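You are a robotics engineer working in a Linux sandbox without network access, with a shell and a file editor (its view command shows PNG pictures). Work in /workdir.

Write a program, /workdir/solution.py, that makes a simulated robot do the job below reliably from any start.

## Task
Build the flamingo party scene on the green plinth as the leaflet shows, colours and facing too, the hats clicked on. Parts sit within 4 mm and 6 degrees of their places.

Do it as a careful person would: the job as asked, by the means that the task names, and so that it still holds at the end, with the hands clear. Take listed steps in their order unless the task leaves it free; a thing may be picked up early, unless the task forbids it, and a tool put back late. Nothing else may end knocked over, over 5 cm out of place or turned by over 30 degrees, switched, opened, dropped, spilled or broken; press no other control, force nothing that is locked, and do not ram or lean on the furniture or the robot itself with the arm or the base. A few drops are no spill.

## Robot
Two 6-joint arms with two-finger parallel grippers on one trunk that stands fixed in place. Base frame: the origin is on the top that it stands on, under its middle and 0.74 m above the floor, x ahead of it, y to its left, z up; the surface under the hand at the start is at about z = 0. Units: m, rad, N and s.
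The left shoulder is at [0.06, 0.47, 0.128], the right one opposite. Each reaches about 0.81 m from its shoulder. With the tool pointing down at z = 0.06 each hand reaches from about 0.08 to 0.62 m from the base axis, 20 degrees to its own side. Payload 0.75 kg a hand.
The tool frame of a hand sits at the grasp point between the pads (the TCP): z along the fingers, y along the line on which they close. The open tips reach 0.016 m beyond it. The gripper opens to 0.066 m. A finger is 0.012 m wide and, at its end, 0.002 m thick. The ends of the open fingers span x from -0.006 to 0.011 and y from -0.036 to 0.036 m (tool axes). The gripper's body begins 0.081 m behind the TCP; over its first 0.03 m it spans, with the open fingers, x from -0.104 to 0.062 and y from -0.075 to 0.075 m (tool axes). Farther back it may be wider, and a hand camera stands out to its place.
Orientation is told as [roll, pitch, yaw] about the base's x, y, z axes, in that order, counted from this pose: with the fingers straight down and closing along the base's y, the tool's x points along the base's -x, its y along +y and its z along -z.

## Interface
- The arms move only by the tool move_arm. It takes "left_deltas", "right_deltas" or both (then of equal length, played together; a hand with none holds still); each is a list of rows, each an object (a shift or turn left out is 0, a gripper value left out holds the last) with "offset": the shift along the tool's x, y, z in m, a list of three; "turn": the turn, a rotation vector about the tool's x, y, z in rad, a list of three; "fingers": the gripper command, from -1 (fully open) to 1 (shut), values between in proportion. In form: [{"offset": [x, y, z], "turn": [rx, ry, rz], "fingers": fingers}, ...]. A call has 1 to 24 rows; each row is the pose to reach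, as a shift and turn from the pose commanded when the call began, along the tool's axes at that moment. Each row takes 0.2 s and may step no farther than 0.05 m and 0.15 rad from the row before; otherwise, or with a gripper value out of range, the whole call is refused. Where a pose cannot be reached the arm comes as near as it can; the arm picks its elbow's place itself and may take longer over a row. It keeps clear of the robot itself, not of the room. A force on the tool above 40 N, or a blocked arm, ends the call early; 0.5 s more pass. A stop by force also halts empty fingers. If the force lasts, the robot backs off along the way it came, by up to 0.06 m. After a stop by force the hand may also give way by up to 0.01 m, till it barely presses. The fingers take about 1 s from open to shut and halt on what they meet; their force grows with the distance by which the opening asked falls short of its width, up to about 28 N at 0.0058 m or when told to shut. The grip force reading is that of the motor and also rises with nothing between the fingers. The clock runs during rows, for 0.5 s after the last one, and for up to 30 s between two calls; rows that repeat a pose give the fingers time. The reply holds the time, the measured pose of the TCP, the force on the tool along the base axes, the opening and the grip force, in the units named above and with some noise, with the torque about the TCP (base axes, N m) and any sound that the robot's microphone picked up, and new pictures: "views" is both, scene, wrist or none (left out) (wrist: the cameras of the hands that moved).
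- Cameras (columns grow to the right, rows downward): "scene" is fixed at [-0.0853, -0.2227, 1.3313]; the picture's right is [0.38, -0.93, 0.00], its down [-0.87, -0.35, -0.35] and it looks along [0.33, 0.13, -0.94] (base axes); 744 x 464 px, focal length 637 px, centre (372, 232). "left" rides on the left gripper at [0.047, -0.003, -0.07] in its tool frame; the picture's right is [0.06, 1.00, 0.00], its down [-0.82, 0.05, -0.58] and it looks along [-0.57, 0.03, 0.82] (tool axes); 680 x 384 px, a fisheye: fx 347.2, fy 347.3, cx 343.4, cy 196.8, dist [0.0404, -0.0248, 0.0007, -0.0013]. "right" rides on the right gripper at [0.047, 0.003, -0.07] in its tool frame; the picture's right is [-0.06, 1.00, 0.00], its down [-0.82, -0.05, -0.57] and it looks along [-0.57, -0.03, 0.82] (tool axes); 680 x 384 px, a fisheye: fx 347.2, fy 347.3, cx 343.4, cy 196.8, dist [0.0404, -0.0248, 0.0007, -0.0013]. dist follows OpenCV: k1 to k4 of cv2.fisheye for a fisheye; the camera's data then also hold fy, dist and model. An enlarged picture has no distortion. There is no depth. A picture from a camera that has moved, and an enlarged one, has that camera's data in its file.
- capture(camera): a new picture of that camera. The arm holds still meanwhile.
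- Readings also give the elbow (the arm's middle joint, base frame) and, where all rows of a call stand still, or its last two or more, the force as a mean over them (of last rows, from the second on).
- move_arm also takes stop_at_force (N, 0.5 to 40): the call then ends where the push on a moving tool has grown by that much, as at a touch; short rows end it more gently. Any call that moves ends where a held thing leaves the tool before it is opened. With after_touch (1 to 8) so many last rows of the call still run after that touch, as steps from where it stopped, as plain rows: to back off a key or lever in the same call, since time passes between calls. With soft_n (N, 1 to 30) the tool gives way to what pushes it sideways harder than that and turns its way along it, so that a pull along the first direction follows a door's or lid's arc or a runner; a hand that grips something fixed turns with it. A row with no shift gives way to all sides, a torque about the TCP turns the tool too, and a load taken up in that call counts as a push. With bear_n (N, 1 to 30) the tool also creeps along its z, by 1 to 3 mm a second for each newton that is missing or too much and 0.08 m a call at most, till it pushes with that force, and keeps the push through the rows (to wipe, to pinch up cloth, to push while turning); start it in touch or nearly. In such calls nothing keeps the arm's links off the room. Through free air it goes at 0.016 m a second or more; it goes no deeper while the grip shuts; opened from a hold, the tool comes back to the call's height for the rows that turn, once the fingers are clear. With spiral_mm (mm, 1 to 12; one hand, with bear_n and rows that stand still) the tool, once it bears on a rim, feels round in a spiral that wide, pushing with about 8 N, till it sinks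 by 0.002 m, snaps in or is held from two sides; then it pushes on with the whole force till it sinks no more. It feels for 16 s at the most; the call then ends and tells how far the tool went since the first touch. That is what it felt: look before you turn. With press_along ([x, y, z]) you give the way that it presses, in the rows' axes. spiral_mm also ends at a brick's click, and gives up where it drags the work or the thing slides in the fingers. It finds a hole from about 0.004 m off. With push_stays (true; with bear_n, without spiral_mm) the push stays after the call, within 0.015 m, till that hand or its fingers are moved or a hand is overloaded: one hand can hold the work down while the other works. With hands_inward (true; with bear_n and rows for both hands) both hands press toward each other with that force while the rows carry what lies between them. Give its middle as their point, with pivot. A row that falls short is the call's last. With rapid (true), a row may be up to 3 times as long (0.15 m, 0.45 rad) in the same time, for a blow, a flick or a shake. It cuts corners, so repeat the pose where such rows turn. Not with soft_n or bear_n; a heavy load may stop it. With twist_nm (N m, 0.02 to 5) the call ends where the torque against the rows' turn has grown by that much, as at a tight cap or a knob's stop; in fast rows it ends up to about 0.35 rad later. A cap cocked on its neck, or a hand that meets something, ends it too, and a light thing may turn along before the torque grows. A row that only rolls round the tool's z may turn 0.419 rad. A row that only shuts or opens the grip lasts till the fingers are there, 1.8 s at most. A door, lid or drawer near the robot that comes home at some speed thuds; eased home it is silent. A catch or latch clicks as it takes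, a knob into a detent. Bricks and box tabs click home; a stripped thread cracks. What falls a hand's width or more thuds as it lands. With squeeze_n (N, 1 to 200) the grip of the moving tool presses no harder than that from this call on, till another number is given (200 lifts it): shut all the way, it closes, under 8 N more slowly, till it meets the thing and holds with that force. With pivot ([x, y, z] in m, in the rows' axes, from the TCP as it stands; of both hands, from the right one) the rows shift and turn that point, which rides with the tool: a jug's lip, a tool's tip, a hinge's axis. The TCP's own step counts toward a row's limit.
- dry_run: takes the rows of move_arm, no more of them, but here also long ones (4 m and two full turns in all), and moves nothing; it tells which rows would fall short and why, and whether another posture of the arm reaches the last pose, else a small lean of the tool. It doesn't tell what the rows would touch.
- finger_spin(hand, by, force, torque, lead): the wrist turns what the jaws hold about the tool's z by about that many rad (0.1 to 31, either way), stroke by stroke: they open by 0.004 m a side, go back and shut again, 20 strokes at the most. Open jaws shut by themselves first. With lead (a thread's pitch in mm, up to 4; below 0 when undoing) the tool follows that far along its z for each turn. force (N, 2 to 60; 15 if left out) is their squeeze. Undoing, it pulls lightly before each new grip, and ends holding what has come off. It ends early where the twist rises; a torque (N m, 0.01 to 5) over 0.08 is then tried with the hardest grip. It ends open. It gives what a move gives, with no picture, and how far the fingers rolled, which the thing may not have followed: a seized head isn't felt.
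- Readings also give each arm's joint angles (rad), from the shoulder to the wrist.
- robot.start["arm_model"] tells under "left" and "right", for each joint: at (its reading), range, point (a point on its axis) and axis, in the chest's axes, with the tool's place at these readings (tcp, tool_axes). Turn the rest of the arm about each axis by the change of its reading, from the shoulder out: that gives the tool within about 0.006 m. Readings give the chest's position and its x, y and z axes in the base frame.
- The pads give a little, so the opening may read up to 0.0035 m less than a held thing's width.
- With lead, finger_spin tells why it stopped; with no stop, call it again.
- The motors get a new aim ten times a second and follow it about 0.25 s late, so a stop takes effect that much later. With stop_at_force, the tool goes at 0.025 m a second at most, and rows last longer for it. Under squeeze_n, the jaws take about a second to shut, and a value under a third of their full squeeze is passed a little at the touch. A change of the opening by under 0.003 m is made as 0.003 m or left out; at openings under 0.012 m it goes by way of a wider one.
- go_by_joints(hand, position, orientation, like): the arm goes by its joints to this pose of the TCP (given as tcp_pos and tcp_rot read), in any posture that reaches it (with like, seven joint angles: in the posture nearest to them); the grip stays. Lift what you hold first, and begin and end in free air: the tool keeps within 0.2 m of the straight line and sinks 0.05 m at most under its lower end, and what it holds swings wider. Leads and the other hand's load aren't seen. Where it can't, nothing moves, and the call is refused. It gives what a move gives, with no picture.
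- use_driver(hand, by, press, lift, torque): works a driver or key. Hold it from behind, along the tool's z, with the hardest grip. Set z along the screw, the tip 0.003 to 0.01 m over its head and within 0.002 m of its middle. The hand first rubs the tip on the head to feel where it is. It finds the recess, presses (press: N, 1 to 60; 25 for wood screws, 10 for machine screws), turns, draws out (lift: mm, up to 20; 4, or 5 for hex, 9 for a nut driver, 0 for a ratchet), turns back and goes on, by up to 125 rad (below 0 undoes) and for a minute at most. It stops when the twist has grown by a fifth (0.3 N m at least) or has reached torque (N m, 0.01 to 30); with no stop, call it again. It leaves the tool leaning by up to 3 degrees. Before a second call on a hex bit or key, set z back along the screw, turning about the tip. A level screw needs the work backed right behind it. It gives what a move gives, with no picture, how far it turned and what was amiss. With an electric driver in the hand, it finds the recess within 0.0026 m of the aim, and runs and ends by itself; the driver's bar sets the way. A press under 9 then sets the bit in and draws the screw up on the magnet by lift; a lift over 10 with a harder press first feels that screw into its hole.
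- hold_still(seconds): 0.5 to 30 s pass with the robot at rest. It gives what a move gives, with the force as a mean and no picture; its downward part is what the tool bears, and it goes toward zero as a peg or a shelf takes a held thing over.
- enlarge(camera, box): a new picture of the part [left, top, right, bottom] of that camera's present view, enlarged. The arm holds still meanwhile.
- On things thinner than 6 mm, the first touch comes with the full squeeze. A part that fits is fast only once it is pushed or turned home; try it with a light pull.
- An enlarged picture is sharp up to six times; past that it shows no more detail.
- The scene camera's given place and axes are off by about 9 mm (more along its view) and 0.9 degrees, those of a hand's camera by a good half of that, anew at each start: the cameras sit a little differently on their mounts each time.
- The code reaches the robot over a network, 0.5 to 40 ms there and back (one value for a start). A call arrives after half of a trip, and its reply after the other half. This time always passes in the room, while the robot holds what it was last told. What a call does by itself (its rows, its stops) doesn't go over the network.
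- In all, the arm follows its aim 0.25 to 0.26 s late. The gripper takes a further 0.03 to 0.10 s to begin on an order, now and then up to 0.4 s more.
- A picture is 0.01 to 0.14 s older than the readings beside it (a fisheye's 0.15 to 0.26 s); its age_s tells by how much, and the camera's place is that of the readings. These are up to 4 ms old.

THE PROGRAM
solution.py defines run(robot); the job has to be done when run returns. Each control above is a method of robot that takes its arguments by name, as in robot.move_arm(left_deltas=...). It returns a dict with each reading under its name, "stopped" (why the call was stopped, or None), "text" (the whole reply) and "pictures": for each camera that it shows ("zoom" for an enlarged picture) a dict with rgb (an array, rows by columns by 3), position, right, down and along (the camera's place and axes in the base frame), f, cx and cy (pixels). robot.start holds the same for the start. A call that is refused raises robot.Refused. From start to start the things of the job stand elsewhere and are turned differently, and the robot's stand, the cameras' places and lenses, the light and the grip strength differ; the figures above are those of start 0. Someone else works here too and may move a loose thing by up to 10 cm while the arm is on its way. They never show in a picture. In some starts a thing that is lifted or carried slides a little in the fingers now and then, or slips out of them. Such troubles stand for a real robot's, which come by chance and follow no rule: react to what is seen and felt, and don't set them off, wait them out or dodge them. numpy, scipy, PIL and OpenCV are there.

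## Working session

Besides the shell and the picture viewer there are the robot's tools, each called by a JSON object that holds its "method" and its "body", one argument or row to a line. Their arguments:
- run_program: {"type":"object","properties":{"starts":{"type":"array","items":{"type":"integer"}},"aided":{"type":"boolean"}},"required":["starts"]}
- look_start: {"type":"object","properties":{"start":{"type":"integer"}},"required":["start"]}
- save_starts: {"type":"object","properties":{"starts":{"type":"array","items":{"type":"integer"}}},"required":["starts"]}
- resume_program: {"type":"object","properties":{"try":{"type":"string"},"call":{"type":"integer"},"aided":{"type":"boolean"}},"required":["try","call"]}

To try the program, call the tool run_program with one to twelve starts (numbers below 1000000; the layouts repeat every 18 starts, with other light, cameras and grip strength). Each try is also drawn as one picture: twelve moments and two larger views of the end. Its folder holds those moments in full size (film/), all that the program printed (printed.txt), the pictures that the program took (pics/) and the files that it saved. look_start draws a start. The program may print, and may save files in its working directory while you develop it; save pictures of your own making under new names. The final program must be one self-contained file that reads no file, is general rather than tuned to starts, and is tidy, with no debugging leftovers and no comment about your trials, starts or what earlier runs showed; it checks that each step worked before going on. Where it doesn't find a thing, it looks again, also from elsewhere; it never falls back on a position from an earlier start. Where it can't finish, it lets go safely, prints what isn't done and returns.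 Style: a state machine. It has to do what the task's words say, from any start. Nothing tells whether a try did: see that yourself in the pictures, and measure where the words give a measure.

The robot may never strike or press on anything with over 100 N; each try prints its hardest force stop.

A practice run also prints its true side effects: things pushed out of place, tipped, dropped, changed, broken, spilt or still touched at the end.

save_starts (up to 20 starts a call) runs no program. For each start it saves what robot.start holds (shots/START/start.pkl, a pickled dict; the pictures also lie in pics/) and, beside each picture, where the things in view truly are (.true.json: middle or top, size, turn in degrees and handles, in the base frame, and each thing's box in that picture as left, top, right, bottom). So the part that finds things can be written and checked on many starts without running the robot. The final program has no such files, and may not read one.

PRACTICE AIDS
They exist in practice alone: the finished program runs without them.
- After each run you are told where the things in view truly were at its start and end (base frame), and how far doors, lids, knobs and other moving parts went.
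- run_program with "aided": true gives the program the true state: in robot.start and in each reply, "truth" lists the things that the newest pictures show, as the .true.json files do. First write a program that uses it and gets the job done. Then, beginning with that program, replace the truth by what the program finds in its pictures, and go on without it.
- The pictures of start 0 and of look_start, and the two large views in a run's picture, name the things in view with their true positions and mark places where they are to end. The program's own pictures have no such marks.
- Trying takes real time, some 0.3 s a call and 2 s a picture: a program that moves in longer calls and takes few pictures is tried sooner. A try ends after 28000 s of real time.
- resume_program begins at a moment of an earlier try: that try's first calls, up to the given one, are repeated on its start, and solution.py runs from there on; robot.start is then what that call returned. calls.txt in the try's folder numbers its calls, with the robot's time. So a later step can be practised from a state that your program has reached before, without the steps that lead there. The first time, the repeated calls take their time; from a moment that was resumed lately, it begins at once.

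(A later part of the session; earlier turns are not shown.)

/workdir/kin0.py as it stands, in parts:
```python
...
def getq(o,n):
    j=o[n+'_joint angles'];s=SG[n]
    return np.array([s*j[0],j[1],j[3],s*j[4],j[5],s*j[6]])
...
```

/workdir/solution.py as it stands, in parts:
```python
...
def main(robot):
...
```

View /workdir/viz/a.png

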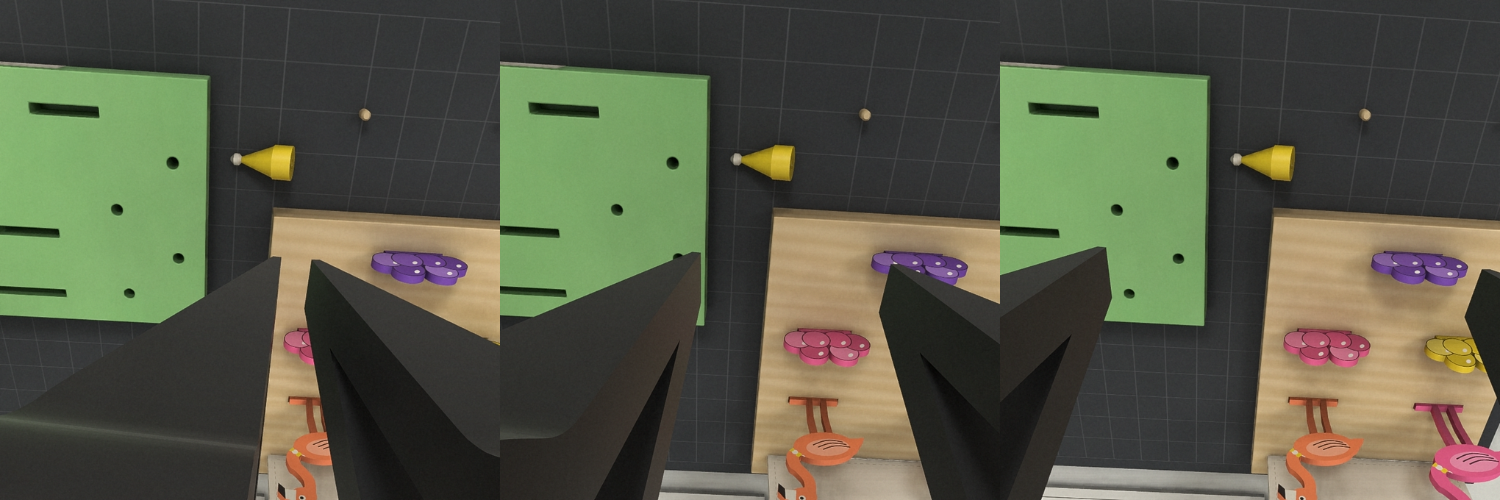

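```bash
mkdir -p /workdir/src && cd /workdir && df -h . | tail -1 && cat > src/a_geometry.py <<'EOF'
import itertools
from dataclasses import dataclass, field

import cv2
import numpy as np
from scipy import ndimage
from scipy.optimize import least_squares
from scipy.spatial.transform import Rotation

MM = 1e-3
DEG = np.pi / 180
X, Y, Z = np.eye(3)
inv = np.linalg.inv
norm = np.linalg.norm


class Setback(Exception):
    """A step did not work out; the message says why."""


# ---------------------------------------------------------------- geometry
# A pose is a 4x4 matrix. Most helpers also take stacks of poses or points.

def pose(position=(0, 0, 0), axes=np.eye(3)):
    position, axes = np.asarray(position, float), np.asarray(axes, float)
    T = np.zeros(np.broadcast_shapes(position.shape[:-1], axes.shape[:-2]) + (4, 4))
    T[..., :3, :3], T[..., :3, 3], T[..., 3, 3] = axes, position, 1
    return T


def turn(axis, angle):
    """The pose turned by angle about axis 0, 1 or 2."""
    T = pose(np.zeros(np.shape(angle) + (3,)))
    i, j = (axis + 1) % 3, (axis + 2) % 3
    T[..., i, i] = T[..., j, j] = np.cos(angle)
    T[..., j, i], T[..., i, j] = np.sin(angle), -np.sin(angle)
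    return T


def from_twist(twist):
    """The pose given by a shift and a rotation vector."""
    return pose(twist[..., :3], Rotation.from_rotvec(twist[..., 3:]).as_matrix())


def to_twist(T):
    return np.concatenate([T[..., :3, 3], Rotation.from_matrix(T[..., :3, :3]).as_rotvec()], -1)


def apply(T, points):
    return np.atleast_2d(points) @ np.swapaxes(T[..., :3, :3], -1, -2) + T[..., None, :3, 3]


def shifted(T, shift):
    return pose(shift) @ T


def unit(v):
    return v / (norm(v, axis=-1, keepdims=True) + 1e-12)


def frame(z, x_hint=X):
    """Axes with the given z, and with x as near to the hint as can be."""
    z = unit(np.asarray(z, float))
    y = unit(np.cross(z, np.asarray(x_hint) + [1e-7, 2e-7, 3e-7]))
    return np.stack([np.cross(y, z), y, z], -1)


def heading(azimuth, elevation=0.0):
    azimuth, elevation = np.broadcast_arrays(azimuth, elevation)
    return np.stack([np.cos(elevation) * np.cos(azimuth),
                     np.cos(elevation) * np.sin(azimuth), np.sin(elevation)], -1)


def combinations(*choices):
    """Every combination of the choices, as one flat array for each of them."""
    return [a.ravel() for a in np.meshgrid(*choices, indexing="ij")]


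# An obstacle is a rounded box, kept as one row: centre, axes, half sizes, radius.

def box(T, half, radius=0.0):
    return np.r_[T[:3, 3], T[:3, :3].ravel(), half, radius][None]


def capsule(a, b, radius):
    a, b = np.asarray(a, float), np.asarray(b, float)
    return box(pose((a + b) / 2, frame(b - a + 1e-6 * Z)), (0, 0, norm(b - a) / 2), radius)


def moved(T, boxes):
    axes = T[:3, :3] @ boxes[:, 3:12].reshape(-1, 3, 3)
    return np.c_[apply(T, boxes[:, :3]), axes.reshape(-1, 9), boxes[:, 12:]]


def gaps(boxes, centres, radii=0.0, horizon=0.05):
    """Free distance around each ball, up to the horizon; below 0 inside an obstacle."""
    flat = centres.reshape(-1, 3).astype("f4")
    radii = np.broadcast_to(radii, centres.shape[:-1]).ravel().astype("f4")
    free = np.full(len(flat), horizon, "f4")
    reach = radii + horizon
    for row in boxes.astype("f4"):
        local = np.abs((flat - row[:3]) @ row[3:12].reshape(3, 3)) - row[12:15]
        depth = np.maximum(np.maximum(local[:, 0], local[:, 1]), local[:, 2])
        near = np.flatnonzero(depth < reach + row[15])
        if len(near):
            distance = norm(np.maximum(local[near], 0), axis=1) + np.minimum(depth[near], 0)
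            free[near] = np.minimum(free[near], distance - row[15] - radii[near])
    return free.reshape(centres.shape[:-1])


EOF
cat > src/b_kinematics.py <<'EOF'
# -------------------------------------------------------------- kinematics
# Joints: waist, shoulder, elbow, forearm roll, wrist pitch, wrist roll.

SHOULDERS = {"left": np.array([0.06, 0.47, 0.128]), "right": np.array([0.06, -0.47, 0.128])}
UPPER_ARM, UPPER_BEND = np.hypot(0.3, 0.05955), np.arctan2(0.05955, 0.3)
FOREARM, HAND = 0.3, 0.1997
JOINTS_LOW = np.array([-2.9, -1.7, 0.45, -2.95, 0.25, -2.95])
JOINTS_HIGH = np.array([2.9, 1.16, 3.0, 2.95, 2.13, 2.95])
FINGERS_DOWN = np.diag([-1.0, 1.0, -1.0])
OPEN = 0.066


def forward(side, q):
    """Elbow point, wrist point and tool pose for the joint angles."""
    q = np.moveaxis(np.asarray(q), -1, 0)
    waist = pose(SHOULDERS[side]) @ turn(2, q[0])
    elbow = waist @ turn(1, q[1] + UPPER_BEND) @ pose(UPPER_ARM * Z)
    wrist = elbow @ turn(1, q[2] - UPPER_BEND) @ pose(FOREARM * Z)
    tool = wrist @ turn(2, q[3]) @ turn(1, q[4]) @ turn(2, q[5]) @ pose(HAND * Z)
    return elbow[..., :3, 3], wrist[..., :3, 3], tool


def inverse(side, T):
    """Joint angles for the tool pose; out of reach, the elbow comes out beyond its limits."""
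    w = T[..., :3, 3] - HAND * T[..., :3, 2] - SHOULDERS[side]
    waist = np.arctan2(w[..., 1], w[..., 0])
    cosine = (np.sum(w * w, -1) - UPPER_ARM ** 2 - FOREARM ** 2) / (2 * UPPER_ARM * FOREARM)
    bend = np.arccos(np.clip(cosine, -1, 1))
    lean = (np.arctan2(np.hypot(w[..., 0], w[..., 1]), w[..., 2])
            - np.arctan2(FOREARM * np.sin(bend), UPPER_ARM + FOREARM * np.cos(bend)))
    M = turn(1, -lean - bend) @ turn(2, -waist) @ T
    return np.stack([waist, lean - UPPER_BEND, bend + UPPER_BEND,
                     np.arctan2(M[..., 1, 2], M[..., 0, 2]), np.arccos(np.clip(M[..., 2, 2], -1, 1)),
                     np.arctan2(M[..., 2, 1], -M[..., 2, 0])], -1)


def joint_room(q):
    """How far the nearest joint limit is."""
    return np.minimum(q - JOINTS_LOW, JOINTS_HIGH - q).min(-1)


def read_tool(reply, side):
    axes = Rotation.from_euler("xyz", reply[side + "_tcp_rot"]).as_matrix() @ FINGERS_DOWN
    return pose(reply[side + "_tcp_pos"], axes)


# One finger, slice by slice: distance behind the TCP, its two edges along x, thickness (mm).
FINGER = np.array([[-16, -4.5, 5.5, 2], [0, -14, 9, 8], [22, -28, 14, 16], [33, -35, 23, 20],
                   [46, -35, 23, 25], [78, -35, 22, 25]]) * MM
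# The rest of the hand as boxes in the tool frame: centre, half sizes, rounding (mm).
HAND_BODY = np.array([[-7, 0, -92, 29, 76, 14, 0], [47, 0, -81, 8, 8, 8, 8],
                      [-84, 0, -117, 24, 20, 16, 8], [-35, 0, -125, 30, 20, 15, 0],
                      [0, 0, -170, 0, 0, 40, 42]]) * MM


def finger_slice(behind):
    return [np.interp(behind, FINGER[:, 0], FINGER[:, k]) for k in (1, 2, 3)]


def hand_balls(opening):
    """Balls (x, y, z, radius) in the tool frame that stand for the hand."""
    balls = []
    for behind in np.array([-15, -12, -8, -3, 3, 10, 18, 27, 38, 52, 68]) * MM:
        low, high, thickness = finger_slice(behind)
        r = thickness / 2
        for x, sign in itertools.product(np.linspace(low + r, high - r, 3), (-1, 1)):
            balls.append((x, sign * (opening / 2 + r), -behind, r + 0.04 * (behind + 0.015)))
    body = [(x, y, -91, 18) for x in (-24, 10) for y in np.linspace(-64, 64, 7)]
    body += [(47, 0, -81, 20), (-45, 0, -120, 30), (0, 0, -135, 44), (0, 0, -170, 46), (0, 0, -205, 46)]
    body += [(x, y, z, 20) for x, z in ((-98, -110), (-72, -126), (-76, -112)) for y in (-14, 14)]
    return np.r_[balls, np.array(body) * MM]


def hand_boxes(opening):
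    """The hand as obstacles, in the tool frame."""
    boxes = [box(pose(row[:3]), row[3:6], row[6]) for row in HAND_BODY]
    ends = np.array([-16, -8, 0, 10, 22, 46, 78]) * MM
    for (a, b), sign in itertools.product(zip(ends, ends[1:]), (-1, 1)):
        low, high, thickness = finger_slice(b)
        centre = ((low + high) / 2, sign * (opening + thickness) / 2, -(a + b) / 2)
        boxes.append(box(pose(centre), ((high - low) / 2, thickness / 2, (b - a) / 2)))
    return np.vstack(boxes)


EOF
cat > /tmp/t1.py <<'EOF'
import sys; sys.path.insert(0,'/workdir')
exec(open('/workdir/src/a_geometry.py').read()+open('/workdir/src/b_kinematics.py').read())
import kin0,pickle,time
for i in range(18):
    s=pickle.load(open(f'/workdir/shots/{i}/start.pkl','rb'))
    out=[]
    for n in SHOULDERS:
        T=read_tool(s,n);q=inverse(n,T); out+=[np.abs(q-kin0.getq(s,n)).max().round(4),np.abs(forward(n,q)[2]-T).max().round(9), s[n+'_tcp_pos'],s[n+'_tcp_rot']]
    print(i,*out,s['chest position'])
print(s.keys())
q=np.random.randn(5000,6);t=time.time();T=forward('left',q)[2];print(time.time()-t);t=time.time();inverse('left',T);print(time.time()-t)
print(hand_balls(.03).shape)
EOF
python3 /tmp/t1.py
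```

```text
/dev/vda        252G  1.6G   80G   2% /
0 0.0012 0.0 [0.3239, 0.1437, 0.222] [0.009, 0.007, 0.0] 0.002 0.0 [0.3083, -0.1749, 0.2812] [-0.007, 0.007, 0.002] [-0.0001, -0.0, 0.1283]
1 0.0025 0.0 [0.3208, 0.15, 0.2218] [0.009, 0.003, -0.001] 0.001 0.0 [0.3338, -0.1175, 0.2217] [-0.01, 0.008, 0.002] [-0.0002, -0.0001, 0.1279]
2 0.0014 0.0 [0.3202, 0.1523, 0.2722] [0.01, 0.009, -0.002] 0.0013 0.0 [0.3331, -0.1213, 0.2216] [-0.011, 0.007, 0.0] [-0.0003, -0.0001, 0.1277]
3 0.0018 0.0 [0.3025, 0.1848, 0.2562] [0.009, 0.007, 0.0] 0.0018 0.0 [0.3461, -0.0747, 0.22] [-0.013, 0.005, 0.002] [0.0001, 0.0, 0.128]
4 0.0015 0.0 [0.3394, 0.1014, 0.2206] [0.011, 0.007, 0.002] 0.0023 0.0 [0.3214, -0.1483, 0.222] [-0.009, 0.007, 0.002] [-0.0001, 0.0001, 0.1279]
5 0.0028 0.0 [0.3698, 0.1949, 0.2217] [0.007, 0.011, 0.0] 0.0014 0.0 [0.3334, -0.1202, 0.2217] [-0.01, 0.007, 0.0] [0.0001, -0.0, 0.128]
6 0.0021 0.0 [0.3642, 0.2063, 0.2222] [0.009, 0.007, -0.002] 0.002 0.0 [0.3493, -0.059, 0.22] [-0.014, 0.009, 0.0] [-0.0, -0.0, 0.1279]
7 0.0026 0.0 [0.3209, 0.1512, 0.2218] [0.012, 0.007, 0.0] 0.0007 0.0 [0.3734, -0.1884, 0.2219] [-0.009, 0.009, 0.002] [0.0001, 0.0001, 0.128]
8 0.0022 0.0 [0.3547, 0.2217, 0.2224] [0.007, 0.008, -0.002] 0.0011 0.0 [0.335, -0.1146, 0.2583] [-0.01, 0.009, 0.002] [0.0, -0.0001, 0.1282]
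9 0.0027 0.0 [0.3054, 0.1794, 0.2577] [0.009, 0.007, 0.0] 0.0008 0.0 [0.335, -0.1143, 0.2213] [-0.009, 0.007, 0.0] [0.0003, -0.0, 0.128]
10 0.002 0.0 [0.3238, 0.1443, 0.2653] [0.011, 0.009, 0.0] 0.0012 0.0 [0.3141, -0.1641, 0.2223] [-0.007, 0.007, 0.003] [0.0001, 0.0, 0.128]
11 0.0018 0.0 [0.3613, 0.2113, 0.2227] [0.007, 0.007, 0.002] 0.0014 0.0 [0.3412, -0.0932, 0.2214] [-0.009, 0.005, 0.004] [0.0001, -0.0, 0.1281]
12 0.0023 0.0 [0.3185, 0.1553, 0.2215] [0.01, 0.007, 0.0] 0.0015 0.0 [0.3258, -0.1395, 0.2219] [-0.009, 0.007, 0.0] [-0.0001, -0.0002, 0.1282]
13 0.0027 0.0 [0.3361, 0.1127, 0.2209] [0.01, 0.008, 0.0] 0.001 0.0 [0.3667, -0.2018, 0.2223] [-0.007, 0.009, 0.002] [0.0001, -0.0001, 0.1279]
14 0.0011 0.0 [0.3206, 0.1515, 0.2218] [0.009, 0.005, -0.002] 0.0015 0.0 [0.2778, -0.0819, 0.2564] [-0.01, 0.005, 0.0] [0.0002, -0.0001, 0.128]
15 0.0022 0.0 [0.3656, 0.2035, 0.2216] [0.007, 0.008, 0.0] 0.0022 0.0 [0.3188, -0.1532, 0.2218] [-0.009, 0.009, 0.0] [0.0001, 0.0002, 0.128]
16 0.002 0.0 [0.3357, 0.1134, 0.2212] [0.011, 0.007, 0.0] 0.0027 0.0 [0.3331, -0.1199, 0.2217] [-0.01, 0.005, 0.002] [-0.0, -0.0001, 0.128]
17 0.0025 0.0 [0.3663, 0.2032, 0.2221] [0.007, 0.007, 0.0] 0.0024 0.0 [0.3362, -0.1137, 0.2432] [-0.011, 0.003, -0.002] [-0.0002, -0.0, 0.128]
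dict_keys(['stopped', 'text', 't', 'left_tcp_pos', 'left_tcp_rot', 'left_ft_force', 'left_moment', 'left_grip_width', 'left_grasp_force', 'left_joint angles', 'left_elbow', 'right_tcp_pos', 'right_tcp_rot', 'right_ft_force', 'right_moment', 'right_grip_width', 'right_grasp_force', 'right_joint angles', 'right_elbow', 'chest position', 'chest axes', 'pictures', 'arm_model'])
0.004770994186401367
0.0013763904571533203
(91, 4)
```

```bash
cd /workdir && cat start0/pics/000_left.json && python3 - <<'EOF'
import pickle
L=pickle.load(open('/workdir/runs/011_start0/log.pkl','rb'))
for n,k,o,t in L[1:5]:
    print(n,{a:b for a,b in o.items() if a not in('pictures',)}); print({c:{a:b for a,b in p.items() if a!='rgb'} for c,p in o.get('pictures',{}).items()})
EOF
cat runs/011_start0/calls.txt | head; cat runs/011_start0/printed.txt
```

```text
{"position": [0.2772, 0.1393, 0.2918], "right": [-0.0594, 0.9982, 0.0103], "down": [0.8214, 0.043, 0.5688], "along": [0.5673, 0.0422, -0.8224], "f": 347.2, "cx": 343.4, "cy": 196.8, "fy": 347.3, "dist": [0.0404, -0.0248, 0.0007, -0.0013], "model": "fisheye", "age_s": 0.242}move_arm {'stopped': None, 'text': "t: 1.6\nleft_tcp_pos: [0.3241, 0.1436, 0.222]\nleft_tcp_rot: [0.011, 0.005, 0.0]\nleft_ft_force: [-1.2, 2.4, -1.3]\nleft_moment: [-0.12, 0.0, -0.02]\nleft_grip_width: 0.0659\nleft_grasp_force: 0.0\nleft_joint angles: [0.892, 0.216, 0.0, 1.311, -0.002, 1.627, 0.89]\nleft_elbow: [0.1369, 0.3751, 0.4081]\nright_tcp_pos: [0.2531, -0.3269, 0.3]\nright_tcp_rot: [0.0, 0.005, -0.002]\nright_ft_force: [5.2, 6.3, 4.4]\nright_moment: [0.11, -0.22, -0.03]\nright_grip_width: 0.0659\nright_grasp_force: 0.1\nright_joint angles: [0.635, -0.361, 0.0, 1.696, 0.003, 1.812, 0.637]\nright_elbow: [0.019, -0.4999, 0.43]\nright joints allow a turn about the tool's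 z of: [2.269, -3.665]\nchest position: [-0.0001, -0.0, 0.1283]\nchest axes: [[1.0, 0.0, 0.0], [0.0, 1.0, 0.0], [0.0, 0.0, 1.0]]", 't': 1.6, 'left_tcp_pos': [0.3241, 0.1436, 0.222], 'left_tcp_rot': [0.011, 0.005, 0.0], 'left_ft_force': [-1.2, 2.4, -1.3], 'left_moment': [-0.12, 0.0, -0.02], 'left_grip_width': 0.0659, 'left_grasp_force': 0.0, 'left_joint angles': [0.892, 0.216, 0.0, 1.311, -0.002, 1.627, 0.89], 'left_elbow': [0.1369, 0.3751, 0.4081], 'right_tcp_pos': [0.2531, -0.3269, 0.3], 'right_tcp_rot': [0.0, 0.005, -0.002], 'right_ft_force': [5.2, 6.3, 4.4], 'right_moment': [0.11, -0.22, -0.03], 'right_grip_width': 0.0659, 'right_grasp_force': 0.1, 'right_joint angles': [0.635, -0.361, 0.0, 1.696, 0.003, 1.812, 0.637], 'right_elbow': [0.019, -0.4999, 0.43], "right joints allow a turn about the tool's z of": [2.269, -3.665], 'chest position': [-0.0001, -0.0, 0.1283], 'chest axes': [[1.0, 0.0, 0.0], [0.0, 1.0, 0.0], [0.0, 0.0, 1.0]], 'wall': 0.9854321479797363, 'cmd': (array([ 0.25, -0.33,  0.3 ]), array([[-1.00000000e+00, -1.69627904e-17, -8.47297594e-17],
       [ 1.69627904e-17,  1.00000000e+00, -6.27984470e-17],
       [ 6.66600551e-17, -4.91179353e-17, -1.00000000e+00]])), 'qcmd': array([ 0.63502674, -0.37838257,  1.71051235,  0.        ,  1.80946287,
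        0.63502674])}
{}
move_arm {'stopped': None, 'text': "t: 3.7\nleft_tcp_pos: [0.2301, 0.0177, 0.2219]\nleft_tcp_rot: [0.0, -0.3, -0.593]\nleft_ft_force: [-1.7, 6.7, -0.7]\nleft_mean force: [-1.87, 7.18, -1.43]\nleft_moment: [0.28, 0.15, 0.07]\nleft_grip_width: 0.0659\nleft_grasp_force: 0.1\nleft_joint angles: [1.29, 0.269, 0.0, 1.264, -0.194, 1.381, 0.71]\nleft_elbow: [0.0979, 0.3379, 0.401]\nright_tcp_pos: [0.2522, -0.3287, 0.2999]\nright_tcp_rot: [-0.002, 0.007, -0.002]\nright_ft_force: [4.7, 4.7, 2.5]\nright_mean force: [4.68, 4.54, 2.93]\nright_moment: [0.09, -0.24, -0.03]\nright_grip_width: 0.0659\nright_grasp_force: 0.1\nright_joint angles: [0.632, -0.367, 0.0, 1.702, 0.003, 1.813, 0.634]\nright_elbow: [0.0181, -0.501, 0.4289]\nleft joints allow a turn about the tool's z of: [3.665, -2.269]\nchest position: [-0.0001, -0.0, 0.1283]\nchest axes: [[1.0, 0.0, 0.0], [0.0, 1.0, 0.0], [0.0, 0.0, 1.0]]", 't': 3.7, 'left_tcp_pos': [0.2301, 0.0177, 0.2219], 'left_tcp_rot': [0.0, -0.3, -0.593], 'left_ft_force': [-1.7, 6.7, -0.7], 'left_mean force': [-1.87, 7.18, -1.43], 'left_moment': [0.28, 0.15, 0.07], 'left_grip_width': 0.0659, 'left_grasp_force': 0.1, 'left_joint angles': [1.29, 0.269, 0.0, 1.264, -0.194, 1.381, 0.71], 'left_elbow': [0.0979, 0.3379, 0.401], 'right_tcp_pos': [0.2522, -0.3287, 0.2999], 'right_tcp_rot': [-0.002, 0.007, -0.002], 'right_ft_force': [4.7, 4.7, 2.5], 'right_mean force': [4.68, 4.54, 2.93], 'right_moment': [0.09, -0.24, -0.03], 'right_grip_width': 0.0659, 'right_grasp_force': 0.1, 'right_joint angles': [0.632, -0.367, 0.0, 1.702, 0.003, 1.813, 0.634], 'right_elbow': [0.0181, -0.501, 0.4289], "left joints allow a turn about the tool's z of": [3.665, -2.269], 'chest position': [-0.0001, -0.0, 0.1283], 'chest axes': [[1.0, 0.0, 0.0], [0.0, 1.0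, 0.0], [0.0, 0.0, 1.0]], 'wall': 1.2661254405975342, 'cmd': (array([0.23007993, 0.01467626, 0.21905133]), array([[-7.89971143e-01,  5.64642473e-01,  2.39007259e-01],
       [ 5.40448337e-01,  8.25335615e-01, -1.63513664e-01],
       [-2.89587963e-01, -9.34904914e-18, -9.57151405e-01]])), 'qcmd': array([-1.28902812,  0.28023495,  1.25599534,  0.18866111,  1.37931767,
       -0.70395356])}
{}
enlarge {'stopped': None, 'text': '2.24 times; it has an f, cx and cy of its own', '2.24 times; it has an f, cx and cy of its own': '', 'wall': 1.119499683380127}
{'zoom': {'position': array([0.1744, 0.0512, 0.2745]), 'right': array([ 0.511 ,  0.8595, -0.018 ]), 'down': array([ 0.5349, -0.3016,  0.7893]), 'along': array([ 0.6729, -0.4129, -0.6138]), 'f': 777.8, 'cx': 355.7, 'cy': 523.3, 'age_s': 0.226}}
move_arm {'stopped': None, 'text': "t: 5.6\nleft_tcp_pos: [0.2094, 0.0187, 0.1307]\nleft_tcp_rot: [-0.007, -0.503, -0.295]\nleft_ft_force: [0.9, -1.8, 4.2]\nleft_mean force: [0.15, -1.68, 3.85]\nleft_moment: [0.29, 0.09, 0.19]\nleft_grip_width: 0.0659\nleft_grasp_force: 0.1\nleft_joint angles: [1.435, 0.283, 0.0, 1.606, -0.515, 1.08, 1.344]\nleft_elbow: [0.0791, 0.3302, 0.4]\nright_tcp_pos: [0.252, -0.3289, 0.2999]\nright_tcp_rot: [-0.002, 0.007, -0.003]\nright_ft_force: [4.3, 3.7, 2.1]\nright_mean force: [4.4, 4.56, 2.77]\nright_moment: [0.06, -0.18, -0.05]\nright_grip_width: 0.0659\nright_grasp_force: 0.0\nright_joint angles: [0.632, -0.367, 0.0, 1.702, 0.003, 1.813, 0.634]\nright_elbow: [0.0181, -0.501, 0.4289]\nleft joints allow a turn about the tool's z of: [4.363, -1.571]\nchest position: [-0.0001, -0.0, 0.1283]\nchest axes: [[1.0, 0.0, 0.0], [0.0, 1.0, 0.0], [0.0, 0.0, 1.0]]", 't': 5.6, 'left_tcp_pos': [0.2094, 0.0187, 0.1307], 'left_tcp_rot': [-0.007, -0.503, -0.295], 'left_ft_force':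 [0.9, -1.8, 4.2], 'left_mean force': [0.15, -1.68, 3.85], 'left_moment': [0.29, 0.09, 0.19], 'left_grip_width': 0.0659, 'left_grasp_force': 0.1, 'left_joint angles': [1.435, 0.283, 0.0, 1.606, -0.515, 1.08, 1.344], 'left_elbow': [0.0791, 0.3302, 0.4], 'right_tcp_pos': [0.252, -0.3289, 0.2999], 'right_tcp_rot': [-0.002, 0.007, -0.003], 'right_ft_force': [4.3, 3.7, 2.1], 'right_mean force': [4.4, 4.56, 2.77], 'right_moment': [0.06, -0.18, -0.05], 'right_grip_width': 0.0659, 'right_grasp_force': 0.0, 'right_joint angles': [0.632, -0.367, 0.0, 1.702, 0.003, 1.813, 0.634], 'right_elbow': [0.0181, -0.501, 0.4289], "left joints allow a turn about the tool's z of": [4.363, -1.571], 'chest position': [-0.0001, -0.0, 0.1283], 'chest axes': [[1.0, 0.0, 0.0], [0.0, 1.0, 0.0], [0.0, 0.0, 1.0]], 'wall': 1.2428297996520996, 'cmd': (array([0.20811529, 0.01914318, 0.12411012]), array([[-8.41211854e-01,  2.95520207e-01,  4.52802854e-01],
       [ 2.60217320e-01,  9.55336489e-01, -1.40068337e-01],
       [-4.73972113e-01,  9.74103559e-17, -8.80539855e-01]])), 'qcmd': array([-1.43521197,  0.2918166 ,  1.61256856,  0.51095074,  1.0732352 ,
       -1.34602561])}
{}
1 1.6 s move_arm
2 3.7 s move_arm
3 3.7 s enlarge
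4 5.6 s move_arm
5 5.6 s enlarge
6 8.0 s move_arm
7 8.0 s enlarge
8 9.5 s move_arm
9 9.5 s enlarge
10 11.7 s move_arm
```

```bash
cd /workdir && cat > src/c_camera.py <<'EOF'
# ----------------------------------------------------------------- cameras

def camera_pose(picture):
    u, _, v = np.linalg.svd(np.c_[picture["right"], picture["down"], picture["along"]])
    return pose(picture["position"], u @ v)


def to_pixels(lens, points):
    """Pixels of points given in the camera's own frame."""
    if "dist" not in lens:
        return lens["f"] * points[..., :2] / np.maximum(points[..., 2:], 1e-3) + [lens["cx"], lens["cy"]]
    r = norm(points[..., :2], axis=-1) + 1e-12
    angle = np.arctan2(r, points[..., 2])
    bent = angle * np.polyval([*lens["dist"][::-1], 1], np.minimum(angle, 1.3) ** 2)
    return (bent / r)[..., None] * points[..., :2] * [lens["f"], lens["fy"]] + [lens["cx"], lens["cy"]]


def to_rays(lens, pixels):
    """Directions in the camera's own frame that the pixels look along."""
    d = (np.asarray(pixels, float) - [lens["cx"], lens["cy"]]) / [lens["f"], lens.get("fy", lens["f"])]
    if "dist" in lens:
        angle = bent = norm(d, axis=-1) + 1e-12
        for _ in range(5):
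            angle = bent / np.polyval([*lens["dist"][::-1], 1], angle ** 2)
        d = d * (np.tan(angle) / bent)[..., None]
    return unit(np.concatenate([d, np.ones(d.shape[:-1] + (1,))], -1))


def hidden(boxes, eyes, points):
    """Whether an obstacle stands between each eye and its point."""
    eyes, points = np.broadcast_arrays(eyes, points)
    start, way = eyes.reshape(-1, 3), (points - eyes).reshape(-1, 3)
    blocked = np.zeros(len(start), bool)
    for row in boxes:
        axes, half, radius = row[3:12].reshape(3, 3), row[12:15], row[15]
        a, d = (start - row[:3]) @ axes, way @ axes + 1e-12
        t0, t1 = (-half - radius - a) / d, (half + radius - a) / d
        enter, leave = np.minimum(t0, t1).max(1).clip(0), np.maximum(t0, t1).min(1).clip(None, 1)
        hit = np.flatnonzero(enter < leave)
        if len(hit):
            t = np.linspace(enter[hit], leave[hit], 7)[1:-1, :, None]
            outside = norm(np.maximum(np.abs(a[hit] + t * d[hit]) - half, 0), axis=-1)
            blocked[hit[outside.min(0) <= radius]] = True
    return blocked.reshape(points.shape[:-1])


class View:
    """A picture from a hand's camera. Its pose follows that arm's latest calibration."""

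    def __init__(self, arm, picture):
        self.arm, self.lens, self.opening = arm, picture, arm.opening
        self.rgb = np.asarray(picture["rgb"], "f4")
        self.size = np.array(self.rgb.shape[1::-1])
        self.reading = inverse(arm.side, camera_pose(picture) @ inv(arm.given_mount))
        self.place()

    def place(self):
        self.tool = forward(self.arm.side, self.reading + self.arm.offsets)[2]
        self.T = self.tool @ self.arm.mount

    @property
    def eye(self):
        return self.T[:3, 3]

    def project(self, points, T=None):
        T = self.T if T is None else T
        return to_pixels(self.lens, (points - T[:3, 3]) @ T[:3, :3])

    def rays(self, pixels):
        return to_rays(self.lens, pixels) @ self.T[:3, :3].T

    def at_height(self, pixels, z):
        rays = self.rays(pixels)
        return self.eye + rays * (z - self.eye[2]) / np.minimum(rays[..., 2:], -1e-3)

    def inside(self, pixels, border=2):
        return ((pixels > border) & (pixels < self.size - 1 - border)).all(-1)

    def sample(self, pixels, image=None):
        image = self.rgb if image is None else image
        flat = pixels.reshape(-1, 2).astype("f4")
        rows = np.pad(flat, ((0, -len(flat) % 256 or 256), (0, 0))).reshape(-1, 256, 2)
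        values = cv2.remap(image, rows, None, cv2.INTER_LINEAR, borderMode=cv2.BORDER_REPLICATE)
        return values.reshape((-1,) + image.shape[2:])[:len(flat)].reshape(pixels.shape[:-1] + image.shape[2:])


EOF
cat > src/d_arm.py <<'EOF'
# -------------------------------------------------------------------- arms

class Arm:
    """One arm. Its joint angles q are the true ones: the readings plus calibrated offsets."""

    def __init__(self, robot, side):
        self.robot, self.side, self.other = robot, side, None
        self.lens = robot.start["pictures"][side]
        self.given_mount = inv(read_tool(robot.start, side)) @ camera_pose(self.lens)
        self.mount, self.offsets = self.given_mount, np.zeros(6)
        self.load = None
        self.read(robot.start)
        self.aim = None

    @property
    def q(self):
        return self.reading + self.offsets

    @property
    def tool(self):
        return forward(self.side, self.q)[2]

    def read(self, reply):
        self.reading = inverse(self.side, read_tool(reply, self.side))
        self.opening = reply[self.side + "_grip_width"]
        self.reply = reply

    def call(self, control, **arguments):
        try:
            reply = getattr(self.robot, control)(**arguments)
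        except self.robot.Refused as refusal:
            raise Setback(f"{control} was refused: {refusal}") from refusal
        self.read(reply)
        self.other.read(reply)
        return reply

    def anchor(self, aim):
        """Rows count from the commanded pose; this call makes that pose a known one."""
        T = forward(self.side, aim)[2]
        angles = Rotation.from_matrix(T[:3, :3] @ FINGERS_DOWN).as_euler("xyz")
        self.call("go_by_joints", hand=self.side, position=T[:3, 3].tolist(), orientation=angles.tolist(),
                  like=list(self.reply[self.side + "_joint angles"]))
        self.aim = aim

    def steps(self, a, b, pace=1.0):
        """Aims from a to b, as far apart as rows may be."""
        for n in itertools.count(1):
            aims = np.linspace(a, b, n + 1)
            T = forward(self.side, aims)[2]
            twist = to_twist(inv(T[:-1]) @ T[1:])
            if norm(twist[:, :3], axis=1).max() < 0.048 * pace and norm(twist[:, 3:], axis=1).max() < 0.145 * pace:
                return list(aims[1:])

    def send(self, aims, opening=None, **options):
        for i in range(0, len(aims), 24):
            twists = to_twist(inv(forward(self.side, self.aim)[2]) @ forward(self.side, aims[i:i + 24])[2])
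            rows = [{"offset": t[:3].tolist(), "turn": t[3:].tolist()} for t in twists]
            if opening is not None:
                rows[0]["fingers"] = float(np.clip(1 - 2 * opening / OPEN, -1, 1))
            reply = self.call("move_arm", **{self.side + "_deltas": rows}, **options)
            self.aim = aims[i:i + 24][-1]
        return reply

    def follow(self, path, hold=2, **options):
        aims = [self.aim]
        for q in path:
            aims += self.steps(aims[-1], q - self.offsets) + [q - self.offsets]
        return self.send(aims[1:-1] + aims[-1:] * hold, **options)

    def look(self):
        return View(self, self.robot.capture(camera=self.side)["pictures"][self.side])

    def zoom(self, points):
        """An enlarged picture that holds the points."""
        pixels = to_pixels(self.lens, apply(inv(self.tool @ self.mount), points))
        size = np.array(self.lens["rgb"].shape[1::-1])
        half = np.clip(np.ptp(pixels, axis=0).max() / 2, 57, size[1] / 2)
        middle = np.clip((pixels.min(0) + pixels.max(0)) / 2, half, size - half)
        frame_box = [int(v) for v in np.r_[middle - half, middle + half]]
        return View(self, self.robot.enlarge(camera=self.side, box=frame_box)["pictures"]["zoom"])

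    def sighting(self, target, azimuth, elevation, distance, roll=0.0, above=0.25):
        """Joint angles from which the camera sees the target, so far above the picture's middle."""
        eye = pose(target - heading(azimuth, -elevation) * np.asarray(distance)[..., None])
        level = pose(axes=np.c_[Y, Z, X])
        camera = eye @ turn(2, azimuth) @ turn(1, elevation) @ level @ turn(2, roll) @ turn(0, -above)
        return inverse(self.side, camera @ inv(self.mount))

    def boxes(self, q=None):
        """This arm as obstacles."""
        elbow, wrist, tool = forward(self.side, self.q if q is None else q)
        shoulder = SHOULDERS[self.side]
        return np.vstack([capsule(shoulder * [1, 1, 0], shoulder, 0.07), capsule(shoulder, elbow, 0.06),
                          capsule(elbow, wrist, 0.045), moved(tool, hand_boxes(self.opening))])


EOF
cat > build.py <<'EOF'
import glob,sys
def lib(): return ''.join(open(f).read() for f in sorted(glob.glob('/workdir/src/*.py')))
if __name__=='__main__':
    open('/workdir/lib.py','w').write(lib())
    if len(sys.argv)>1:
        extra='' if sys.argv[1]=='final' else '\n\n'+open('/workdir/rec.py').read()+'\n\n'+open(sys.argv[1]).read()
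        open('/workdir/solution.py','w').write(lib().rstrip()+'\n'+extra)
EOF
cat > rec.py <<'EOF'
import pickle, time, traceback
LOG=[]
def pack(o):
    o=dict(o)
    if 'pictures' in o: o['pictures']={c:{**p,'rgb':cv2.imencode('.png',np.asarray(p['rgb']),[cv2.IMWRITE_PNG_COMPRESSION,1])[1]} for c,p in o['pictures'].items()}
    return o
class Rec:
    def __init__(s,r): s.r=r; s.start=r.start; s.Refused=r.Refused; s.tag=''; LOG.append(('start',{},pack(r.start),''))
    def __getattr__(s,n):
        def f(**kw):
            t=time.time()
            o=getattr(s.r,n)(**kw); o['wall']=time.time()-t; LOG.append((n,kw,pack(o),s.tag)); return o
        return f
def log(*a): print(*a,file=open('dev.txt','a'))
def run(robot):
    np.set_printoptions(precision=2,suppress=True,linewidth=200)
    try: main(Rec(robot))
    except Exception: log(traceback.format_exc()); print(traceback.format_exc()[-600:])
    finally: pickle.dump(LOG,open('log.pkl','wb'))
EOF
cat > tools.py <<'EOF'
import sys,pickle,glob,json,time,os; sys.path.insert(0,'/workdir')
import build; exec(build.lib())
np.set_printoptions(precision=2,suppress=True,linewidth=200)
def unpack(o):
    o=dict(o)
    if 'pictures' in o: o['pictures']={c:{**p,'rgb':cv2.imdecode(p['rgb'],1) if p['rgb'].ndim<3 else p['rgb']} for c,p in o['pictures'].items()}
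    return o
def load(d): return [(n,k,unpack(o),t) for n,k,o,t in pickle.load(open(d+'/log.pkl','rb'))]
class Fake:
    Refused=KeyError
    def __init__(s,start): s.start=start
def arms_of(start):
    r=Fake(start);A={n:Arm(r,n) for n in SHOULDERS};A['left'].other=A['right'];A['right'].other=A['left'];return A
def tile(ims,cols,w=None,f='viz/a.png'):
    ims=[np.clip(i,0,255).astype('u1') for i in ims]
    if w: ims=[cv2.resize(i,(w,int(i.shape[0]*w/i.shape[1])),interpolation=cv2.INTER_AREA if w<i.shape[1] else cv2.INTER_CUBIC) for i in ims]
    H=max(i.shape[0] for i in ims);W=max(i.shape[1] for i in ims)
    ims=[np.pad(i,((0,H-i.shape[0]),(0,W-i.shape[1]),(0,0))) for i in ims]
    while len(ims)%cols: ims.append(ims[0]*0)
    cv2.imwrite('/workdir/'+f,np.vstack([np.hstack(ims[i:i+cols]) for i in range(0,len(ims),cols)])[:,:,::-1])
EOF
cat > /tmp/t2.py <<'EOF'
from tools import *
s=pickle.load(open('/workdir/shots/0/start.pkl','rb'));A=arms_of(s)
# target x,y(own side +), az rel. to (inward +), el, dist, roll
V=[(.31,0,30,65,.30,0),(.31,0,75,50,.30,0),(.31,0,0,60,.28,0),(.31,0,50,70,.3,60),(.31,0,50,70,.3,-70),
   (.42,.2,0,50,.33,0),(.42,.2,40,70,.3,0),(.42,.33,-25,60,.3,0),(.42,.33,30,75,.3,0),(.42,.1,10,70,.3,0),
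   (.2,.33,40,85,.33,0),(.2,.33,90,70,.33,0),(.2,.12,60,75,.33,0),(.2,.12,120,65,.33,0)]
for n,a in A.items():
    sg=1 if n=='left' else -1
    for x,y,az,el,d,r in V:
        q=a.sighting(np.array([x,y*sg-.045*(y==0),.02]),-sg*az*DEG,el*DEG,d,sg*r*DEG)
        T=forward(n,q)[2];B=apply(T,hand_balls(.066)[:,:3])
        print(n,(x,y,az,el,d,r),q,round(joint_room(q),2),T[:3,3],'minz %.2f maxx %.2f pole %.2f'%(B[:,2].min(),B[:,0].max(),norm(B[:,:2],axis=1).min()))
EOF
cp /tmp/t2.py t.py; python3 t.py
```

```text
left (0.31, 0, 30, 65, 0.3, 0) [-1.22  0.56  0.76  0.05  1.76 -0.62] 0.31 [ 0.25 -0.01  0.23] minz 0.21 maxx 0.33 pole 0.20
left (0.31, 0, 75, 50, 0.3, 0) [-1.02  0.1   1.58 -0.1   1.14  0.37] 0.89 [0.28 0.08 0.2 ] minz 0.18 maxx 0.34 pole 0.22
left (0.31, 0, 0, 60, 0.28, 0) [-1.31  0.73  0.55  0.16  1.82 -1.21] 0.1 [ 0.23 -0.04  0.2 ] minz 0.19 maxx 0.31 pole 0.17
left (0.31, 0, 50, 70, 0.3, 60) [-1.31  0.6   0.73  0.36  1.8   0.7 ] 0.28 [ 0.26 -0.01  0.23] minz 0.20 maxx 0.29 pole 0.16
left (0.31, 0, 50, 70, 0.3, -70) [-0.99  0.31  1.21 -0.32  1.37 -1.2 ] 0.76 [0.28 0.02 0.23] minz 0.20 maxx 0.39 pole 0.25
left (0.42, 0.2, 0, 50, 0.33, 0) [-1.06 -0.17  1.81  0.3   1.34 -1.05] 0.79 [0.28 0.2  0.22] minz 0.21 maxx 0.33 pole 0.27
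left (0.42, 0.2, 40, 70, 0.3, 0) [-0.63  0.13  1.4  -0.    1.63  0.12] 0.5 [0.38 0.24 0.23] minz 0.22 maxx 0.46 pole 0.38
left (0.42, 0.33, -25, 60, 0.3, 0) [-0.66 -0.15  1.78  0.14  1.44 -1.05] 0.69 [0.34 0.29 0.22] minz 0.20 maxx 0.42 pole 0.39
left (0.42, 0.33, 30, 75, 0.3, 0) [-0.36  0.03  1.51  0.02  1.7   0.22] 0.43 [0.39 0.35 0.24] minz 0.22 maxx 0.49 pole 0.46
left (0.42, 0.1, 10, 70, 0.3, 0) [-0.86  0.43  0.96 -0.01  1.76 -0.63] 0.37 [0.36 0.11 0.23] minz 0.22 maxx 0.46 pole 0.34
left (0.2, 0.33, 40, 85, 0.33, 0) [-0.76 -0.36  1.82 -0.02  1.95 -0.01] 0.18 [0.2  0.33 0.27] minz 0.25 maxx 0.30 pole 0.32
left (0.2, 0.33, 90, 70, 0.33, 0) [-0.49 -0.65  2.03  0.01  1.77  1.14] 0.36 [0.2  0.4  0.26] minz 0.24 maxx 0.27 pole 0.35
left (0.2, 0.12, 60, 75, 0.33, 0) [-1.2  -0.02  1.48 -0.02  1.78 -0.09] 0.35 [0.18 0.16 0.26] minz 0.25 maxx 0.25 pole 0.17
left (0.2, 0.12, 120, 65, 0.33, 0) [-0.94 -0.11  1.62 -0.07  1.61  1.21] 0.52 [0.24 0.19 0.25] minz 0.24 maxx 0.31 pole 0.22
right (0.31, 0, 30, 65, 0.3, 0) [ 1.15  0.2   1.32 -0.04  1.56  0.56] 0.57 [ 0.24 -0.08  0.22] minz 0.21 maxx 0.33 pole 0.20
right (0.31, 0, 75, 50, 0.3, 0) [ 0.88 -0.14  1.87  0.15  1.11 -0.54] 0.86 [ 0.28 -0.17  0.2 ] minz 0.18 maxx 0.34 pole 0.26
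right (0.31, 0, 0, 60, 0.28, 0) [ 1.26  0.31  1.26 -0.16  1.53  1.21] 0.6 [ 0.23 -0.04  0.2 ] minz 0.18 maxx 0.31 pole 0.17
right (0.31, 0, 50, 70, 0.3, 60) [ 1.26  0.21  1.34 -0.35  1.56 -0.66] 0.57 [ 0.25 -0.08  0.23] minz 0.20 maxx 0.29 pole 0.17
right (0.31, 0, 50, 70, 0.3, -70) [0.87 0.06 1.55 0.35 1.32 1.05] 0.81 [ 0.28 -0.11  0.23] minz 0.20 maxx 0.39 pole 0.28
right (0.42, 0.2, 0, 50, 0.33, 0) [ 1.07 -0.16  1.81 -0.3   1.34  1.06] 0.79 [ 0.28 -0.2   0.22] minz 0.21 maxx 0.33 pole 0.27
right (0.42, 0.2, 40, 70, 0.3, 0) [ 0.64  0.12  1.41 -0.    1.62 -0.12] 0.51 [ 0.38 -0.24  0.23] minz 0.22 maxx 0.46 pole 0.38
right (0.42, 0.33, -25, 60, 0.3, 0) [ 0.66 -0.15  1.78 -0.15  1.44  1.06] 0.69 [ 0.34 -0.29  0.22] minz 0.20 maxx 0.42 pole 0.39
right (0.42, 0.33, 30, 75, 0.3, 0) [ 0.37  0.03  1.52 -0.02  1.69 -0.22] 0.44 [ 0.39 -0.35  0.23] minz 0.22 maxx 0.48 pole 0.46
right (0.42, 0.1, 10, 70, 0.3, 0) [0.87 0.43 0.96 0.01 1.76 0.64] 0.37 [ 0.36 -0.11  0.23] minz 0.22 maxx 0.46 pole 0.34
right (0.2, 0.33, 40, 85, 0.33, 0) [ 0.77 -0.36  1.83  0.02  1.95  0.02] 0.18 [ 0.2  -0.33  0.27] minz 0.25 maxx 0.30 pole 0.32
right (0.2, 0.33, 90, 70, 0.33, 0) [ 0.5  -0.66  2.04 -0.01  1.77 -1.13] 0.36 [ 0.2  -0.4   0.26] minz 0.24 maxx 0.26 pole 0.35
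right (0.2, 0.12, 60, 75, 0.33, 0) [ 1.2  -0.02  1.48  0.02  1.78  0.1 ] 0.35 [ 0.18 -0.16  0.26] minz 0.25 maxx 0.25 pole 0.17
right (0.2, 0.12, 120, 65, 0.33, 0) [ 0.94 -0.12  1.63  0.07  1.6  -1.21] 0.53 [ 0.24 -0.2   0.25] minz 0.24 maxx 0.30 pole 0.22
```

```bash
cd /workdir && mkdir -p exp && cat > exp/survey.py <<'EOF'
def main(robot):
    A={n:Arm(robot,n) for n in SHOULDERS};A['left'].other=A['right'];A['right'].other=A['left']
    V=[(.31,0,75,50,.30,0),(.31,0,50,70,.3,-70),(.31,0,30,65,.30,0),(.31,0,50,70,.3,60),(.31,0,5,55,.28,0),
       (.42,.1,10,70,.3,0),(.42,.2,0,50,.33,0),(.42,.33,-25,60,.3,0),(.42,.33,30,75,.3,0),(.42,.2,40,70,.3,0),
       (.2,.12,120,65,.33,0),(.2,.12,60,75,.33,0),(.2,.33,40,85,.33,0),(.2,.33,90,70,.33,0)]
    for n,a in A.items():
        robot.tag='anchor';a.anchor(a.reading)
    park=lambda a:inverse(a.side,pose([.22,.42*(1 if a.side=='left' else -1),.3],FINGERS_DOWN))
    robot.tag='park';A['left'].follow([park(A['left'])])
    for n in('right','left'):
        a=A[n];sg=1 if n=='left' else -1
        for x,y,az,el,d,r in V:
            robot.tag='view'
            q=a.sighting(np.array([x,y*sg-.045*(y==0),.02]),-sg*az*DEG,el*DEG,d,sg*r*DEG)
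            o=a.follow([q],views='wrist');LOG[-1][2]['aim']=a.aim
            if o['stopped'] or 'reach' in o['text']: print(n,x,y,o['stopped'],o['text'][-300:])
        robot.tag='park';a.follow([park(a)])
    robot.capture(camera='scene')
EOF
python3 build.py exp/survey.py
```

```text
(no output)
```

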